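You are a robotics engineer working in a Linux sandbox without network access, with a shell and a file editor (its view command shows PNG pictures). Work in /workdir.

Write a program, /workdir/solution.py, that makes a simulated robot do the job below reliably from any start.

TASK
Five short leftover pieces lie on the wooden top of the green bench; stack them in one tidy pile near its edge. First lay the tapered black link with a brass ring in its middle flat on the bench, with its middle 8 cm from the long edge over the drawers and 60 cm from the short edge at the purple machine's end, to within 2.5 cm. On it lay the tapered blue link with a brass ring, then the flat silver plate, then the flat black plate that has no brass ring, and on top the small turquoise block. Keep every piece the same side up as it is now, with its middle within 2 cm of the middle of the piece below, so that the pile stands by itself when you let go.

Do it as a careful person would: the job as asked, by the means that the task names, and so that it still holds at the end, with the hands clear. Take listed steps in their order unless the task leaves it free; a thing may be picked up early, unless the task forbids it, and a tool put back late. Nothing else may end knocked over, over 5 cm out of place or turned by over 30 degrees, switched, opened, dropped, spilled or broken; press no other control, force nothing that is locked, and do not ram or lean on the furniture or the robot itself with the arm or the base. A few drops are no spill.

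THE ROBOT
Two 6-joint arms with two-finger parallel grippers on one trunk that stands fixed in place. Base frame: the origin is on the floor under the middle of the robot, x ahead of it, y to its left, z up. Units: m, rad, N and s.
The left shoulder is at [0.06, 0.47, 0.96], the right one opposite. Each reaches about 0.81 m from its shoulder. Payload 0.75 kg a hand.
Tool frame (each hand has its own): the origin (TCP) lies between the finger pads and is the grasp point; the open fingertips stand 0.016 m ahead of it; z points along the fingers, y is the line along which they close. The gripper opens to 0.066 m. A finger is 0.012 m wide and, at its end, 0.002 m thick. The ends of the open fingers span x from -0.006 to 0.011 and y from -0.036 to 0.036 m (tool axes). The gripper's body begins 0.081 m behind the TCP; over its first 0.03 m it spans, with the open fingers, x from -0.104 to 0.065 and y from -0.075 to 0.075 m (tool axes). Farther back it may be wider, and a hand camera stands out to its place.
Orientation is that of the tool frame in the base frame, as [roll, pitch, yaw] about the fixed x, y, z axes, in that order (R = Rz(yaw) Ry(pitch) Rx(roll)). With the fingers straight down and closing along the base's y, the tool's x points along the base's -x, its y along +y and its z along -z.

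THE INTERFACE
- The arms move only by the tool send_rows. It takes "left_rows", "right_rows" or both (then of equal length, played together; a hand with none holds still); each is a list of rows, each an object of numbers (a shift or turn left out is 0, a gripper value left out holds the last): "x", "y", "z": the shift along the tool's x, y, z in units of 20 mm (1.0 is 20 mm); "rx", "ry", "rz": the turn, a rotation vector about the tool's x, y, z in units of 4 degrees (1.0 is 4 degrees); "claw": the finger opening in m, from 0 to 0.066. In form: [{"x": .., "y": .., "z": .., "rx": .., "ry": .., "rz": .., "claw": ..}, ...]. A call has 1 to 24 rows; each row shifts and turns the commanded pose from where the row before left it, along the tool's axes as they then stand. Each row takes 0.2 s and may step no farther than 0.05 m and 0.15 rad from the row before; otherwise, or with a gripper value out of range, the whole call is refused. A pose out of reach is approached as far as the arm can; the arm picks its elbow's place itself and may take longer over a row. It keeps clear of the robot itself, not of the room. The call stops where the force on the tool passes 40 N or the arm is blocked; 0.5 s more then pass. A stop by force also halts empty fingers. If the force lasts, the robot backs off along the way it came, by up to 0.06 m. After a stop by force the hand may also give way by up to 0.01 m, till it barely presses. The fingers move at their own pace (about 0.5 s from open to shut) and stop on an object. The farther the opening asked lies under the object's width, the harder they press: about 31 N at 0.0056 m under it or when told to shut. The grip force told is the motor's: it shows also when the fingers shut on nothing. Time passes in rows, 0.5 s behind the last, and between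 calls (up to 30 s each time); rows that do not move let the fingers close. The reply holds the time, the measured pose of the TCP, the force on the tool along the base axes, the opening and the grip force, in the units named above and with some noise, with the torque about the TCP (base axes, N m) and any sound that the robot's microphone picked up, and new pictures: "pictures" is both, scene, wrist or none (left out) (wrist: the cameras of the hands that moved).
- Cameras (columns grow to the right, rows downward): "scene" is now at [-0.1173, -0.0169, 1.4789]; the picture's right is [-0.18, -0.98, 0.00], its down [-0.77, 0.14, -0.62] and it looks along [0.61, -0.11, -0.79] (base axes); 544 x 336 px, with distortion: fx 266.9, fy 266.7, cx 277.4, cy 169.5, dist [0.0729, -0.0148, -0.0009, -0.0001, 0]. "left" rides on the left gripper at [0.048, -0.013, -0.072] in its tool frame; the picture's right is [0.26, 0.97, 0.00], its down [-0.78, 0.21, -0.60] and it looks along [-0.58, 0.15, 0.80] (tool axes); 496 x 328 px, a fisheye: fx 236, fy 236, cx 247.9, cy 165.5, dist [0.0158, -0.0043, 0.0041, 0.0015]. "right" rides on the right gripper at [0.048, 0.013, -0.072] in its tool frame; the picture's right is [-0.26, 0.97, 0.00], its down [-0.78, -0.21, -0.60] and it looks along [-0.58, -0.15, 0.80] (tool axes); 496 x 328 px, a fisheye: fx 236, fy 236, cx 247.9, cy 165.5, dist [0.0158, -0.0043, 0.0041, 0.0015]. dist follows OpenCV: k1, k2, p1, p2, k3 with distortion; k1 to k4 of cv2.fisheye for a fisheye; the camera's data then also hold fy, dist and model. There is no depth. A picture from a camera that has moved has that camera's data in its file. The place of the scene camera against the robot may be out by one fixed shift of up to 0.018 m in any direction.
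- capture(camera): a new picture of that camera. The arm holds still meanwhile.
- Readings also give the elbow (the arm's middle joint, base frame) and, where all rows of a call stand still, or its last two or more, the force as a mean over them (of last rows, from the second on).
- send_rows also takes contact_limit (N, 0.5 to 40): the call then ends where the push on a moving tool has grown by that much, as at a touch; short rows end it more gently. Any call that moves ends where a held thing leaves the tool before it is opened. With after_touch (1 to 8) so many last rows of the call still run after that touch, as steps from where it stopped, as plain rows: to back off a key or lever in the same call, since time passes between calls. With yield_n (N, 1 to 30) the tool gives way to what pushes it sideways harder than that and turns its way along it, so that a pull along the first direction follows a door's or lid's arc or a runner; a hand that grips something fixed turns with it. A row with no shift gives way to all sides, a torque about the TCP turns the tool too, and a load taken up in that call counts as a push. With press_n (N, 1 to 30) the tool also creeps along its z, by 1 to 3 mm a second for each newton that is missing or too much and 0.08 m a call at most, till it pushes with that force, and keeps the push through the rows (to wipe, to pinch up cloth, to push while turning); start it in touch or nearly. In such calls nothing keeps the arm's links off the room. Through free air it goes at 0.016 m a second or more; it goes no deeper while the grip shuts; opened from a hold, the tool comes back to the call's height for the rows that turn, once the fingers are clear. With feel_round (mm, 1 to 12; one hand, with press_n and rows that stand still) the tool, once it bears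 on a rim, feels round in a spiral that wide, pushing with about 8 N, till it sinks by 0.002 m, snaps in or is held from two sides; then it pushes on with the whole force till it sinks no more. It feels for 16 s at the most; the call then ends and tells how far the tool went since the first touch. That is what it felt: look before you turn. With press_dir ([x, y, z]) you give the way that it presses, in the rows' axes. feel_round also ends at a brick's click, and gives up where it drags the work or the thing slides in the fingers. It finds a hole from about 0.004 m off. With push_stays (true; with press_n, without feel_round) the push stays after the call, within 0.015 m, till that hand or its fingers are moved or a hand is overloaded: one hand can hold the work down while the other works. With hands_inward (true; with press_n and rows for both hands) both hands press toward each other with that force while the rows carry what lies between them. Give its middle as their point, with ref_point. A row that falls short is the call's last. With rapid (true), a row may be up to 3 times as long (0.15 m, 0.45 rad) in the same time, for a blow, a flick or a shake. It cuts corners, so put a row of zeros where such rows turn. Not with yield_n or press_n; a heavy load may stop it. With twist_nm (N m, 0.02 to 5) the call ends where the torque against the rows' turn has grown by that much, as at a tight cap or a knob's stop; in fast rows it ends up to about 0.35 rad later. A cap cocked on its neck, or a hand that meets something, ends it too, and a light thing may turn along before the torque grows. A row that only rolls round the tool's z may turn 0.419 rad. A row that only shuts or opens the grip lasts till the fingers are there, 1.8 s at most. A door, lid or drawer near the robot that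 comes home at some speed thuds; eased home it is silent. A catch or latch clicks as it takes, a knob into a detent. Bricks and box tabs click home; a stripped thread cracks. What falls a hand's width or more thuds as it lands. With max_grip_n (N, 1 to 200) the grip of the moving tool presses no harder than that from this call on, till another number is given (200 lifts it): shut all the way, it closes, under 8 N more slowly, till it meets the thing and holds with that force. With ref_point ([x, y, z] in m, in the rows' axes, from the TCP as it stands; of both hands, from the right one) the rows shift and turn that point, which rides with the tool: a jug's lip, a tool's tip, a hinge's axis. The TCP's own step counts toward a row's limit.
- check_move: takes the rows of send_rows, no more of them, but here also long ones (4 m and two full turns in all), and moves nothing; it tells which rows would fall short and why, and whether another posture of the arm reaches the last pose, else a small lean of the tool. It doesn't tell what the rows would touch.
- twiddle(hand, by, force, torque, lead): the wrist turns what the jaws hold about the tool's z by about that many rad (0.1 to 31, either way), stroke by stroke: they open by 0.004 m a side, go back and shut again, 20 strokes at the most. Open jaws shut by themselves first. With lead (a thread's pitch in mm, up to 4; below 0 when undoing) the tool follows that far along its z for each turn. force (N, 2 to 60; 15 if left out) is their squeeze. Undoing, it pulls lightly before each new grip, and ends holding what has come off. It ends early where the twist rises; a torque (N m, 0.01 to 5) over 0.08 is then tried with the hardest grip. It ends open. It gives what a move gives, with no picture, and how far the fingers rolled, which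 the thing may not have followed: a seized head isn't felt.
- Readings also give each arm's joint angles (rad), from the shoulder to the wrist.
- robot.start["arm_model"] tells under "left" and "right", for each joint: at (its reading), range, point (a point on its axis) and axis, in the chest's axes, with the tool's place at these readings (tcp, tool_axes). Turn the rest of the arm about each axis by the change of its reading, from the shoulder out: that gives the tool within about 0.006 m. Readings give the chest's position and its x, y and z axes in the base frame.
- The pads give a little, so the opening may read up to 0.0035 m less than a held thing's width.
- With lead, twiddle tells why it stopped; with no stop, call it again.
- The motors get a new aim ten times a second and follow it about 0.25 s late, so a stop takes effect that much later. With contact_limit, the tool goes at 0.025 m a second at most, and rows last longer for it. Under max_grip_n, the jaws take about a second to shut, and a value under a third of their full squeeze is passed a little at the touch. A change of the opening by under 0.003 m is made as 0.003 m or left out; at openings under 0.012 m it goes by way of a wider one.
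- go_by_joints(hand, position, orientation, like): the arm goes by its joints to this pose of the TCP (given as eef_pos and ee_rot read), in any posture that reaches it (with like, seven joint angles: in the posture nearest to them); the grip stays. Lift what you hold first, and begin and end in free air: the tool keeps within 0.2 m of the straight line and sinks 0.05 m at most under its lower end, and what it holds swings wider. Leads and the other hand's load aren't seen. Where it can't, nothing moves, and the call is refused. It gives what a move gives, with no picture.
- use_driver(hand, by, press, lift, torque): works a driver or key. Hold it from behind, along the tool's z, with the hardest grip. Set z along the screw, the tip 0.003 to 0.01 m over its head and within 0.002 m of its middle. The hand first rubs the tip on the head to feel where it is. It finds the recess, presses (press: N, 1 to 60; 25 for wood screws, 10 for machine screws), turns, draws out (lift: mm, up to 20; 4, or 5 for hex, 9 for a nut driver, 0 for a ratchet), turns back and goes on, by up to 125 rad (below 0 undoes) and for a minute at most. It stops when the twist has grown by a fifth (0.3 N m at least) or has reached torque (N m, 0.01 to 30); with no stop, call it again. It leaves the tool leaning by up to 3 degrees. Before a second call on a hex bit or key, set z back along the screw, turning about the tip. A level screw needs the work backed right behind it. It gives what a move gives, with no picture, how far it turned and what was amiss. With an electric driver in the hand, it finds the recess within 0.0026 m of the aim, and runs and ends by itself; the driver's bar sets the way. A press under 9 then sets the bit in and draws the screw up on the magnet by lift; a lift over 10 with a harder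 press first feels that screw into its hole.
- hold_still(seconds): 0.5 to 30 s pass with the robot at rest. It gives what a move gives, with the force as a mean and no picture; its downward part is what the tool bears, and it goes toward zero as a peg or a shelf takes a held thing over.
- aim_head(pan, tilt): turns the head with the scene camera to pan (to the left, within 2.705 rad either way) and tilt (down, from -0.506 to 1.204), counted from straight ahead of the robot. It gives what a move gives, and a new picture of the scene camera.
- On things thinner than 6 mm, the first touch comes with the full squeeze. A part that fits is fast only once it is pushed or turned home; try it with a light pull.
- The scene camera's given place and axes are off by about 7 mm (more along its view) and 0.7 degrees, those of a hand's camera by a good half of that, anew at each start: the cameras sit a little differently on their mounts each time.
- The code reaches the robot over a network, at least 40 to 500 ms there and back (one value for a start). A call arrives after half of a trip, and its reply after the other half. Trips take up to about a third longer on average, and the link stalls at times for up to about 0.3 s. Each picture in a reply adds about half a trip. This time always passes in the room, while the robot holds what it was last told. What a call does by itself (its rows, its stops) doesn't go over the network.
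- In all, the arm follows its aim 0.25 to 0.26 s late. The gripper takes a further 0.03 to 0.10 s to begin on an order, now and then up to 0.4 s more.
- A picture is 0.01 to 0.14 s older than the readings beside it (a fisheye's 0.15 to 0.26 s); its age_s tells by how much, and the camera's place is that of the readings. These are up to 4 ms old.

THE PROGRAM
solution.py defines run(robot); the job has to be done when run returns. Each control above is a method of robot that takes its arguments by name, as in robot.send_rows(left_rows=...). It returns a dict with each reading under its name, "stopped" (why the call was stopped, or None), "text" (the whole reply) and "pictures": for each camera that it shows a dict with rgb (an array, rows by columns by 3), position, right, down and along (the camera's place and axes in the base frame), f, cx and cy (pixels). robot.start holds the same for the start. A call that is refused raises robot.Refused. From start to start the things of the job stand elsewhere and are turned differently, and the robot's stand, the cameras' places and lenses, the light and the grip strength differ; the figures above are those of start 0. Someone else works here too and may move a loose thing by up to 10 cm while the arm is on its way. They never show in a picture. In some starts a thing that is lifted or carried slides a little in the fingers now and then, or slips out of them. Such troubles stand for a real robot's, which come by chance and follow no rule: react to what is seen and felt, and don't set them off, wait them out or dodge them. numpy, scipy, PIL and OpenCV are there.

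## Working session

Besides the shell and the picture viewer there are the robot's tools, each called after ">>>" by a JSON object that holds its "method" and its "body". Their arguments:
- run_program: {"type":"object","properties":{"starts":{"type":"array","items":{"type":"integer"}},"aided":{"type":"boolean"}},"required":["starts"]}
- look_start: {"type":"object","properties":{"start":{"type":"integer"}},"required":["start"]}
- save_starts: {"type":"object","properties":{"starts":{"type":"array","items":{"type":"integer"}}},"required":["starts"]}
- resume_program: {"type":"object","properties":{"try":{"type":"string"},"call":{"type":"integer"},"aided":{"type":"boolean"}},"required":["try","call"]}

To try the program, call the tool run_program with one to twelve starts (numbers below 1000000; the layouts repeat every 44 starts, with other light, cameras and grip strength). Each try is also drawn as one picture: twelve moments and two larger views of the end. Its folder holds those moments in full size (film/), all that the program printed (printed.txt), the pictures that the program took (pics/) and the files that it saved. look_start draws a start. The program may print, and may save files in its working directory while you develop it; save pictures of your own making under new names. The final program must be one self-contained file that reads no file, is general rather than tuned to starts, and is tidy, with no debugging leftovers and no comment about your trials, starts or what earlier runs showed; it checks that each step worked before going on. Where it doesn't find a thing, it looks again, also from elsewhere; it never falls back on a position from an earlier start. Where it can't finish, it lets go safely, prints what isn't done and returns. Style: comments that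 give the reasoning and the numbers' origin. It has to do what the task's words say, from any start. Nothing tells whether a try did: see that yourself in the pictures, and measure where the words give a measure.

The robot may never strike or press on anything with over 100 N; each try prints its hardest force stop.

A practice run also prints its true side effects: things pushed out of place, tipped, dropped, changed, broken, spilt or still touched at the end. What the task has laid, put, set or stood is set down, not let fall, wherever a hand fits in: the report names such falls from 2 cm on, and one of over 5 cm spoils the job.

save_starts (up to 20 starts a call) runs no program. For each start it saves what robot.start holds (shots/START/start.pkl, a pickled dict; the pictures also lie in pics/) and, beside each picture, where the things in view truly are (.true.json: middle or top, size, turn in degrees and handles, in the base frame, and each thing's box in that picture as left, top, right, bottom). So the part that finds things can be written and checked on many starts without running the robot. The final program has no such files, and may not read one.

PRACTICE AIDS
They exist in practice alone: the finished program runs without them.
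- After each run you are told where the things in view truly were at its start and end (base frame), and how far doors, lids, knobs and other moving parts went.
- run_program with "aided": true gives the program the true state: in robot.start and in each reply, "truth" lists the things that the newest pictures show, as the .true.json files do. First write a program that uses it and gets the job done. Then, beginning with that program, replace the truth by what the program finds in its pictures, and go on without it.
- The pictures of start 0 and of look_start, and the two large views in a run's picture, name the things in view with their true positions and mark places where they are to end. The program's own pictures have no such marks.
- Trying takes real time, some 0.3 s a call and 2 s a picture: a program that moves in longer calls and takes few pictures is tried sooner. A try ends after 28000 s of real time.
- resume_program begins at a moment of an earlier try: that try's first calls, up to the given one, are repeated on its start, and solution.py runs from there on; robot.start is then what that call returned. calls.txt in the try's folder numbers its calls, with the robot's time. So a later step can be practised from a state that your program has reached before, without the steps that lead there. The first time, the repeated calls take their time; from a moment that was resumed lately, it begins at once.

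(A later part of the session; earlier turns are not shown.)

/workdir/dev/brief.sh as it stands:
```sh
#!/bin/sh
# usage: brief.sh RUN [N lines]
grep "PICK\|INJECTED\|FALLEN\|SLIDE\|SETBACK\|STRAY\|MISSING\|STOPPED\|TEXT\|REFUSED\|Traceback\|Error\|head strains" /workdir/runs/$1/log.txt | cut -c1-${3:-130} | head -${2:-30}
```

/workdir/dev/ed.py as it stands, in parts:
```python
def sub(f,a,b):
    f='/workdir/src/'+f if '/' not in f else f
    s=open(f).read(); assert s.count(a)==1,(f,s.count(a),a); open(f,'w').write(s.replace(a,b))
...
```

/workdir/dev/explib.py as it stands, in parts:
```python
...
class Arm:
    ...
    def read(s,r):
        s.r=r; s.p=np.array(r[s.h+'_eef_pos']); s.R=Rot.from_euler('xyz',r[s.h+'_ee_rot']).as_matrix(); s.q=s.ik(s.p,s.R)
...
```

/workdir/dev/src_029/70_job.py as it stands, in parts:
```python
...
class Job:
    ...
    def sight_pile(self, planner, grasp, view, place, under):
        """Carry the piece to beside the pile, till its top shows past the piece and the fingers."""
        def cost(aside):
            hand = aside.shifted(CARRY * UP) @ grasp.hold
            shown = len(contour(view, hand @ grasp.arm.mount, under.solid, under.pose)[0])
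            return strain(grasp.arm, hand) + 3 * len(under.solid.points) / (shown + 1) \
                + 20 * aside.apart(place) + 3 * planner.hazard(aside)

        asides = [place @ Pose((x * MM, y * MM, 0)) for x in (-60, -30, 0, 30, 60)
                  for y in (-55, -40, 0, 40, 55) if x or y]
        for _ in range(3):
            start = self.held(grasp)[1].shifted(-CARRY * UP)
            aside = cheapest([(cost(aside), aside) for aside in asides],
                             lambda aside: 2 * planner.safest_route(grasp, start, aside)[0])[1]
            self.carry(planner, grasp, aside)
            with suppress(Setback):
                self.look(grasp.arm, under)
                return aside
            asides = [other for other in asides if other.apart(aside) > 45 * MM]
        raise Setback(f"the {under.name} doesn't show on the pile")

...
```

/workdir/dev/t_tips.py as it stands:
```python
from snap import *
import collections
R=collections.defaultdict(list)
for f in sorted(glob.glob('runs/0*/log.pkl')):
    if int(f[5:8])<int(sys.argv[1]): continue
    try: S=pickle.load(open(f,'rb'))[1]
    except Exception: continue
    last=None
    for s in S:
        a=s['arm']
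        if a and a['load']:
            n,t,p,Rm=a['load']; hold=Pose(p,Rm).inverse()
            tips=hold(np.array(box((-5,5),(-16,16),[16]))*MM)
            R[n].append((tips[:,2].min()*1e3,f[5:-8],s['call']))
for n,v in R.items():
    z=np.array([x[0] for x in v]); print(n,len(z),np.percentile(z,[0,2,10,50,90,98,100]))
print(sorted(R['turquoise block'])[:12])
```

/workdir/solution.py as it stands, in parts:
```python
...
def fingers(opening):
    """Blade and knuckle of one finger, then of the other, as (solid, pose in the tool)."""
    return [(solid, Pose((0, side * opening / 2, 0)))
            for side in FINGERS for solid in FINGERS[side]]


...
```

```bash
cd /workdir; dev/brief.sh 030_start629 30 120 | tail -n +3; grep -B9 -A4 "held up" runs/030_start629/log.txt | cut -c1-190; echo; dev/brief.sh 030_start625 30 120 | tail -5;  dev/brief.sh 030_start627 30 120 | tail -5
```

```text
 16 PICK black link right lean 12 skew 0 aside 0 q [0.72 0.79 0.98 0.16 1.23 2.27]
 54 PICK blue link left lean 22 skew 0 aside 0 q [-0.71 0.52 1.45 -0.36 0.94 -2.08]
 96 PICK silver plate right lean 0 skew 0 aside 0 q [0.47 0.25 1.80 -0.03 1.12 -1.13]
138 PICK black plate left lean -22 skew 0 aside 0 q [-0.59 0.46 1.55 0.27 0.83 -0.78]
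156 STOPPED stopped in row 4 (left hand): the held thing left the tool; the commanded pose is now the measured one
157 SETBACK in _send stopped in row 4 (left hand): the held thing left the tool; the commanded pose is now the measured 
160 FALLEN black plate sure sc 90/100 87/100 80/100 71/100 63/100 58/93 51/91 46/86 tilt [0.0 0.0] blap[213 877 0] -4 er
165 PICK black plate left lean 22 skew 0 aside 0 q [-0.46 0.93 0.76 -0.19 1.83 -0.39]
207 PICK turquoise block right lean 12 skew 0 aside 4 q [0.60 1.05 0.51 0.15 1.48 2.13]
244 SETBACK in settle the right hand is held up
268 PICK turquoise block right lean -0 skew 0 aside 0 q [0.75 0.68 1.16 -0.04 1.34 -0.87]
220   settle n6 first [-4 -1 -8] miss [-2.7 -1.8 -5.5] lag [5 -12 10 -10]
221 look r hand[272 527 51] moved[0.2 0.4 -0.5][-0.1 -0.0 0.1] strain[0] sc[7/0 93/100] su[93 20]  :: turb[278 537 -0] 90 err[-0.1 -0.9 -0.0] 0.3
227   settle n6 first [-2 -2 -11] miss [-2.0 -1.1 -4.0] lag [15 -12 10 -10]
229 look r hand[271 533 17] moved[-0.2 0.1 -0.9][-0.0 0.1 0.0] strain[1] sc[85/100] su[89 5]  :: turb[278 537 0] 90 err[-0.1 -1.2 0.0] 0.3
235   settle n6 first [-1 1 -2] miss [-2.3 -1.7 -4.6] lag [13 -12 10 -10]
236   grip 0 -> 29.3 hand [271.8 532.7 17.1]
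237 PUT skew 0
238   load su [89] state [-0.2 0.1 -0.3] [-0.1 -0.1 0.3] open 29.3  LOAD[269.6 535.0 23.8] tilt[-0.7 0.9] err[-0.3 -0.9 0.8] -0.1 TILT1
238 look r hand[270 531 41] moved[-0.1 0.0 0.0][0.0 0.0 0.0] strain[0] sc[] su[20]  LOAD[269.4 535.0 23.9] tilt[-0.7 0.9] err[-0.4 -0.9 0.9] -0.1 TILT1 :: 
244 SETBACK in settle the right hand is held up
244 PUT skew 0
245   load su [84] state [-0.3 0.1 -0.4] [0.2 -0.6 0.4] open 29.3  LOAD[262.6 529.9 62.7] tilt[-1.3 1.6] err[-0.1 -0.8 0.7] 0.8 TILT2
245 look r hand[260 528 81] moved[-2.8 1.2 1.4][0.8 -0.1 0.5] strain[10] sc[33/74] su[83 5]  LOAD[259.9 531.4 64.1] tilt[-0.4 1.5] err[-2.9 0.5 2.1] 1.4 TILT2 :: blap[89 602 42] 90^ err[5.5 
247   settle n2 first [-2 -2 -8] miss [-2.9 1.0 -4.3] lag [14 -12 9 -10]

123 PICK silver plate right lean 0 skew 0 aside 0 q [0.60 0.45 1.52 -0.10 1.19 -0.94]
170 PICK black plate left lean -22 skew 0 aside 0 q [-0.89 0.83 0.95 0.35 1.12 -0.97]
207 PICK turquoise block right lean -30 skew 0 aside 4 q [0.50 1.13 0.45 0.39 1.37 -1.12]
213 SETBACK in pick the turquoise block is out of this grip's reach
221 PICK turquoise block right lean 30 skew 0 aside 7 q [0.50 1.13 0.43 0.38 1.38 2.03]
142 PICK silver plate right lean 0 skew 0 aside 0 q [0.76 0.53 1.39 -0.04 1.27 2.39]
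181 PICK black plate left lean -22 skew 0 aside 0 q [-0.88 0.67 1.23 0.37 0.96 -1.04]
220 PICK turquoise block right lean -22 skew 0 aside 7 q [0.56 1.12 0.41 0.29 1.47 -0.98]
226 SETBACK in pick the turquoise block is out of this grip's reach
233 PICK turquoise block right lean -22 skew -20 aside 0 q [0.62 1.05 0.52 0.18 1.30 -0.62]
```

```bash
cd /workdir; grep -h "settle n" runs/029*/log.txt runs/030*/log.txt | awk '{print $3}' | sort | uniq -c; grep "settle n6" runs/029*/log.txt runs/030*/log.txt | sed 's/runs.//; s/.log.txt//' | awk -F'miss' '{split($2,a,/[][ ]+/); m=sqrt(a[2]^2+a[3]^2+a[4]^2); if (m>2.5) print $0}' | cut -c1-120; grep -h "touch miss" runs/029*/log.txt runs/030*/log.txt | sed 's/.*miss \[//; s/\].*//' | awk '{print $3}' | sort -n | awk '{a[NR]=$1} END{print a[1],a[int(NR*.05)],a[int(NR/2)],a[int(NR*.95)],a[NR],NR}'; export PYTHONPATH=$PYTHONPATH:dev; python dev/t_tips.py 29 | head -5
```

```text
    544 n1
     99 n2
     44 n3
     52 n4
     15 n5
     33 n6
029_start533: 34   settle n6 first [1 -2 -0] miss [-0.6 0.1 5.9] lag [-1 -2 -3 -5]
029_start540: 78   settle n6 first [-2 2 -3] miss [-0.4 -0.1 -3.7] lag [-1 -9 0 -10]
029_start549: 31   settle n6 first [-1 1 -0] miss [0.9 -1.6 5.8] lag [-5 -3 2 -2]
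029_start556: 41   settle n6 first [-1 -1 -5] miss [2.4 1.5 2.2] lag [0 -2 -2 -6]
030_start618:130   settle n6 first [1 2 -4] miss [-0.2 0.4 -4.6] lag [3 2 -2 -2]
030_start618:195   settle n6 first [-1 -0 -3] miss [0.7 2.0 4.3] lag [-4 5 -0 -2]
030_start618:268   settle n6 first [2 -0 3] miss [-1.1 -0.8 -2.3] lag [7 -5 -0 -8]
030_start629:220   settle n6 first [-4 -1 -8] miss [-2.7 -1.8 -5.5] lag [5 -12 10 -10]
030_start629:227   settle n6 first [-2 -2 -11] miss [-2.0 -1.1 -4.0] lag [15 -12 10 -10]
030_start629:235   settle n6 first [-1 1 -2] miss [-2.3 -1.7 -4.6] lag [13 -12 10 -10]
030_start629:255   settle n6 first [-2 -0 -7] miss [-1.5 -0.5 2.4] lag [2 -12 -0 -10]
-2.6 -1.4 0.1 1.3 3.7 137
black link 48 [2.2 2.3 2.5 4.2 6.5 8.2 8.2]
blue link 54 [1.6 1.8 2.5 3.9 5.5 8.2 8.6]
silver plate 50 [1.  1.1 1.3 2.3 3.2 6.6 7. ]
black plate 52 [0.  0.1 1.  2.  3.4 5.6 7.2]
turquoise block 51 [-0.1 -0.1  2.7  4.4  7.3  7.8  8. ]
```

```bash
cd /workdir; python - <<'E'
import glob,re,collections
C=collections.Counter(); n=0
for f in sorted(glob.glob('runs/0*/log.txt')):
    if int(f[5:8])<13: continue
    L=open(f).read().split('\n'); n+=1
    for i,l in enumerate(L):
        if 'STOPPED' in l and 'left the tool' in l:
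            j=max(k for k in range(i) if 'PICK' in L[k]); seg=L[j:i]
            ph='lift' if not any('PUT' in s for s in seg) else 'carry' if not any('carried' in s for s in seg) else 'after-carry'
            C[ph]+=1
            if ph!='carry': print(f[5:-8],ph,L[j][4:30],l[4:30],'|',seg[-1][4:50],'|',[s[4:150] for s in L[i:i+6] if 'FALLEN' in s][:1] and [s.split('tilt')[1][:90] for s in L[i:i+6] if 'FALLEN' in s][0])
print(n,C)
E
```

```text
014_start44 lift PICK blue link left lean 2 STOPPED stopped in row 6 ( |   grip 0 -> 34.9 hand [180.2 839.8 19.2] |  [0.0 0.0] blul[175 838 0] 87 err[-0.6 5.8 -0.0] -0.0
014_start44 lift PICK silver plate right le STOPPED stopped in row 6 ( |   grip 0 -> 39.7 hand [75.3 399.3 18.3] |  [0.0 0.0] silp[75 405 0] 90 err[-2.5 1.1 -0.0] -0.2
014_start44 lift PICK silver plate right le STOPPED stopped in row 13  |   settle n1 first [1 -1 2] miss [1.2 -1.2 1.8] |  [0.3 -7.2] silp[157 603 -1] 82 err[-2.3 2.5 -1.5] -0.5
014_start44 lift PICK black plate left lean STOPPED stopped in row 5 ( |   grip 0 -> 39.7 hand [154.2 1006.1 18.0] |  [0.0 0.0] blap[147 1006 0] -0 err[-0.7 5.9 -0.0] -0.1
014_start44 lift PICK black plate left lean STOPPED stopped in row 1 ( |   grip 0 -> 39.7 hand [142.8 1007.4 17.8] |  [0.0 0.0] blap[147 1005 0] -3 err[-0.2 5.1 -0.0] 0.4
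015_start56 lift PICK silver plate right le STOPPED stopped in row 6 ( |   grip 0 -> 39.7 hand [37.5 511.6 18.4] |  [0.0 0.0] silp[37 520 0] 92 err[-1.2 0.1 -0.0] 0.5 TILT180
016_start88 lift PICK black link right lean STOPPED stopped in row 6 ( |   grip 0 -> 34.8 hand [171.1 562.2 18.6] |  [0.0 0.0] blal[172 570 0] 90 err[-1.2 -1.3 -0.0] 0.1
018_start176 lift PICK blue link left lean 3 STOPPED stopped in row 5 ( |   grip 0 -> 35.0 hand [252.1 865.7 19.2] |  [0.0 0.0] blul[253 860 0] 90 err[-1.8 1.3 -0.0] -0.8
018_start179 after-carry PICK silver plate right le STOPPED stopped in row 9 ( |   settle n1 first [-0 1 2] miss [-0.3 1.3 1.5] |  [0.0 0.0] silp[137 569 0] 77
018_start190 after-carry PICK silver plate right le STOPPED stopped in row 4 ( |   settle n1 first [0 -0 -1] miss [0.3 -0.5 -1. |  [0.0 0.0] silp[132 554 0] 84 err[-1.1 -3.0 -0.0] -1.6
018_start190 lift PICK black plate left lean STOPPED stopped in row 5 ( |   grip 0 -> 39.5 hand [161.0 737.6 20.0] |  [0.0 0.0] blap[162 733 0] 139 err[-0.9 -0.9 -0.0] -0.4
019_start191 lift PICK black plate left lean STOPPED stopped in row 6 ( |   grip 0 -> 39.6 hand [252.5 790.1 16.8] |  [0.0 0.0] blap[254 789 0] 1 err[1.3 -2.3 -0.0] 1.0
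019_start192 lift PICK black plate left lean STOPPED stopped in row 5 ( |   grip 0 -> 39.7 hand [134.0 901.8 20.1] |  [0.0 0.0] blap[130 901 0] 3 err[-2.6 -0.1 -0.0] -0.2
019_start192 lift PICK black plate left lean STOPPED stopped (left hand | STOPPED stopped in row 5 (left hand): the held |  [0.0 0.0] blap[130 901 0] 3 err[-2.6 -0.1 -0.0] -0.2
025_start39 lift PICK silver plate right le STOPPED stopped in row 6 ( |   grip 0 -> 39.5 hand [152.4 327.3 18.3] |  [0.0 0.0] silp[152 329 0] 89 err[-2.6 -1.7 -0.0] 0.4
025_start39 lift PICK black plate left lean STOPPED stopped in row 6 ( |   grip 0 -> 39.5 hand [200.8 799.6 17.8] |  [0.0 0.0] blap[209 801 0] -3 err[-0.4 1.2 -0.0] -0.0
030_start618 lift PICK blue link left lean 0 STOPPED stopped in row 6 ( |   grip 0 -> 35.0 hand [144.5 777.2 20.4] |  [0.0 0.0] blul[148 776 0] 94 err[0.7 0.1 -0.0] -0.1
030_start623 lift PICK black plate left lean STOPPED stopped in row 5 ( |   grip 0 -> 39.7 hand [212.2 918.7 17.6] |  [0.0 0.0] blap[221 918 0] 2 err[0.1 1.1 -0.0] 1.0
030_start627 lift PICK silver plate right le STOPPED stopped in row 5 ( |   grip 0 -> 39.5 hand [119.4 473.6 19.5] |  [0.0 0.0] silp[118 473 0] 89 err[-0.8 1.9 -0.0] -0.7
97 Counter({'lift': 17, 'carry': 15, 'after-carry': 2})
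```

```bash
cd /workdir; export PYTHONPATH=$PYTHONPATH:dev; python - <<'E'
from ed import *
sub('70_job.py','''        """Carry the piece to beside the pile, till its top shows past the piece and the fingers."""
''','''        """Carry the piece to beside the pile, till its top shows past the piece and the fingers.

        The fit's error grows as fewer edges show.  The way there counts too: a piece that slips
        while it passes over the pile's edge can land on its side.
        """
''')
E
./build.sh; awk 'length>100' solution.py | head; python dev/unused.py; python -m pyflakes solution.py 2>/dev/null; grep -n -i "truth\|trial\b\|start [0-9]\|run [0-9]\|open(\|pickle\|debug" solution.py | head; wc -l solution.py; sed -n '/def sight_pile/,/def release/p' solution.py; cp -r src dev/src_031
```

```text
never read: ['_', 'run']
794:    def trial(self, pose, doubt):
922:            body, start = piece.trial(pose, 10 * MM)
933:        _, contrast, best = max(trials, key=lambda trial: trial[0])
936:        return max(trials, key=lambda trial: trial[0])[2]
944:                bodies[piece], start = piece.trial(sight.pose, sight.doubt)
1678 solution.py
    def sight_pile(self, planner, grasp, view, place, under):
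        """Carry the piece to beside the pile, till its top shows past the piece and the fingers.

        The fit's error grows as fewer edges show.  The way there counts too: a piece that slips
        while it passes over the pile's edge can land on its side.
        """
        def cost(aside):
            hand = aside.shifted(CARRY * UP) @ grasp.hold
            shown = len(contour(view, hand @ grasp.arm.mount, under.solid, under.pose)[0])
            return strain(grasp.arm, hand) + 3 * len(under.solid.points) / (shown + 1) \
                + 20 * aside.apart(place) + 3 * planner.hazard(aside)

        asides = [place @ Pose((x * MM, y * MM, 0)) for x in (-60, -30, 0, 30, 60)
                  for y in (-55, -40, 0, 40, 55) if x or y]
        for _ in range(3):
            start = self.held(grasp)[1].shifted(-CARRY * UP)
            aside = cheapest([(cost(aside), aside) for aside in asides],
                             lambda aside: 2 * planner.safest_route(grasp, start, aside)[0])[1]
            self.carry(planner, grasp, aside)
            with suppress(Setback):
                self.look(grasp.arm, under)
                return aside
            asides = [other for other in asides if other.apart(aside) > 45 * MM]
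        raise Setback(f"the {under.name} doesn't show on the pile")

    def carry(self, planner, grasp, place):
        """Take the held piece to the carrying height over a place."""
        grasp, start = self.held(grasp)
        hands = place and planner.safest_route(grasp, start.shifted(-CARRY * UP), place)[1]
        if not hands:
            raise Setback(f"no clear way for the {planner.piece.name}")
        grasp.arm.settle(hands[0], 6 * MM)
        grasp.arm.follow(hands[1:])

    def bring(self, grasp, place, height, within=1.5 * MM):
        """Settle the held piece at this height over a place nearby."""
        grasp.arm.settle(place.shifted(height * UP) @ self.held(grasp)[0].hold, within)

    def put(self, planner, grasp):
        """Carry the held piece to the next place on its way and set it down."""
        arm, piece = grasp.arm, planner.piece
        view = self.look(arm)
        grasp, start = self.held(grasp)
        place = planner.onward(grasp, start.shifted(-CARRY * UP))[1]
        if place and place.p[2] > MM:
            under = self.world.support_at(place.p)
            aside = self.sight_pile(planner, grasp, view, place, under)
            place = flat(under.top.p, place.yaw + wrap(under.pose.yaw - place.yaw, np.pi))
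            # Gain the full height, then cross the pile's edge at the usual carrying pace.
            self.bring(grasp, aside, CARRY, 5 * MM)
            arm.line(place.shifted(CARRY * UP) @ self.held(grasp)[0].hold, step=25 * MM)
            self.picture(arm)
        else:
            self.carry(planner, grasp, place)
            self.look(arm)
        # The piece may slide to the last, so check it as it stands, before letting go.
        for _ in range(3):
            self.bring(grasp, place, 12 * MM)
            arm.touch_down(place @ self.held(grasp)[0].hold)
            self.picture(arm)
            standing = self.held(grasp)[1]
            if standing.apart(place) < 5 * MM and abs(standing.p[2] - place.p[2]) < 9 * MM:
                break
            arm.line(arm.hand().shifted(20 * MM * UP), step=5 * MM)
        else:
            raise Setback(f"the {piece.name} doesn't come to rest at its place")
        # Tips that reach nearly to the piece's base may rest on the one below, and would drag it
        # along as they open.  The picture tells their height to about 1.5 mm.
        if place.p[2] > MM and lowest(hand_parts(self.held(grasp)[0].hold, arm.opening)) < 2 * MM:
            arm.settle(arm.hand().shifted(2.5 * MM * UP))
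        self.release(arm, piece, grasp.opening)
        self.look(arm)

    def release(self, arm, piece, opening):
```

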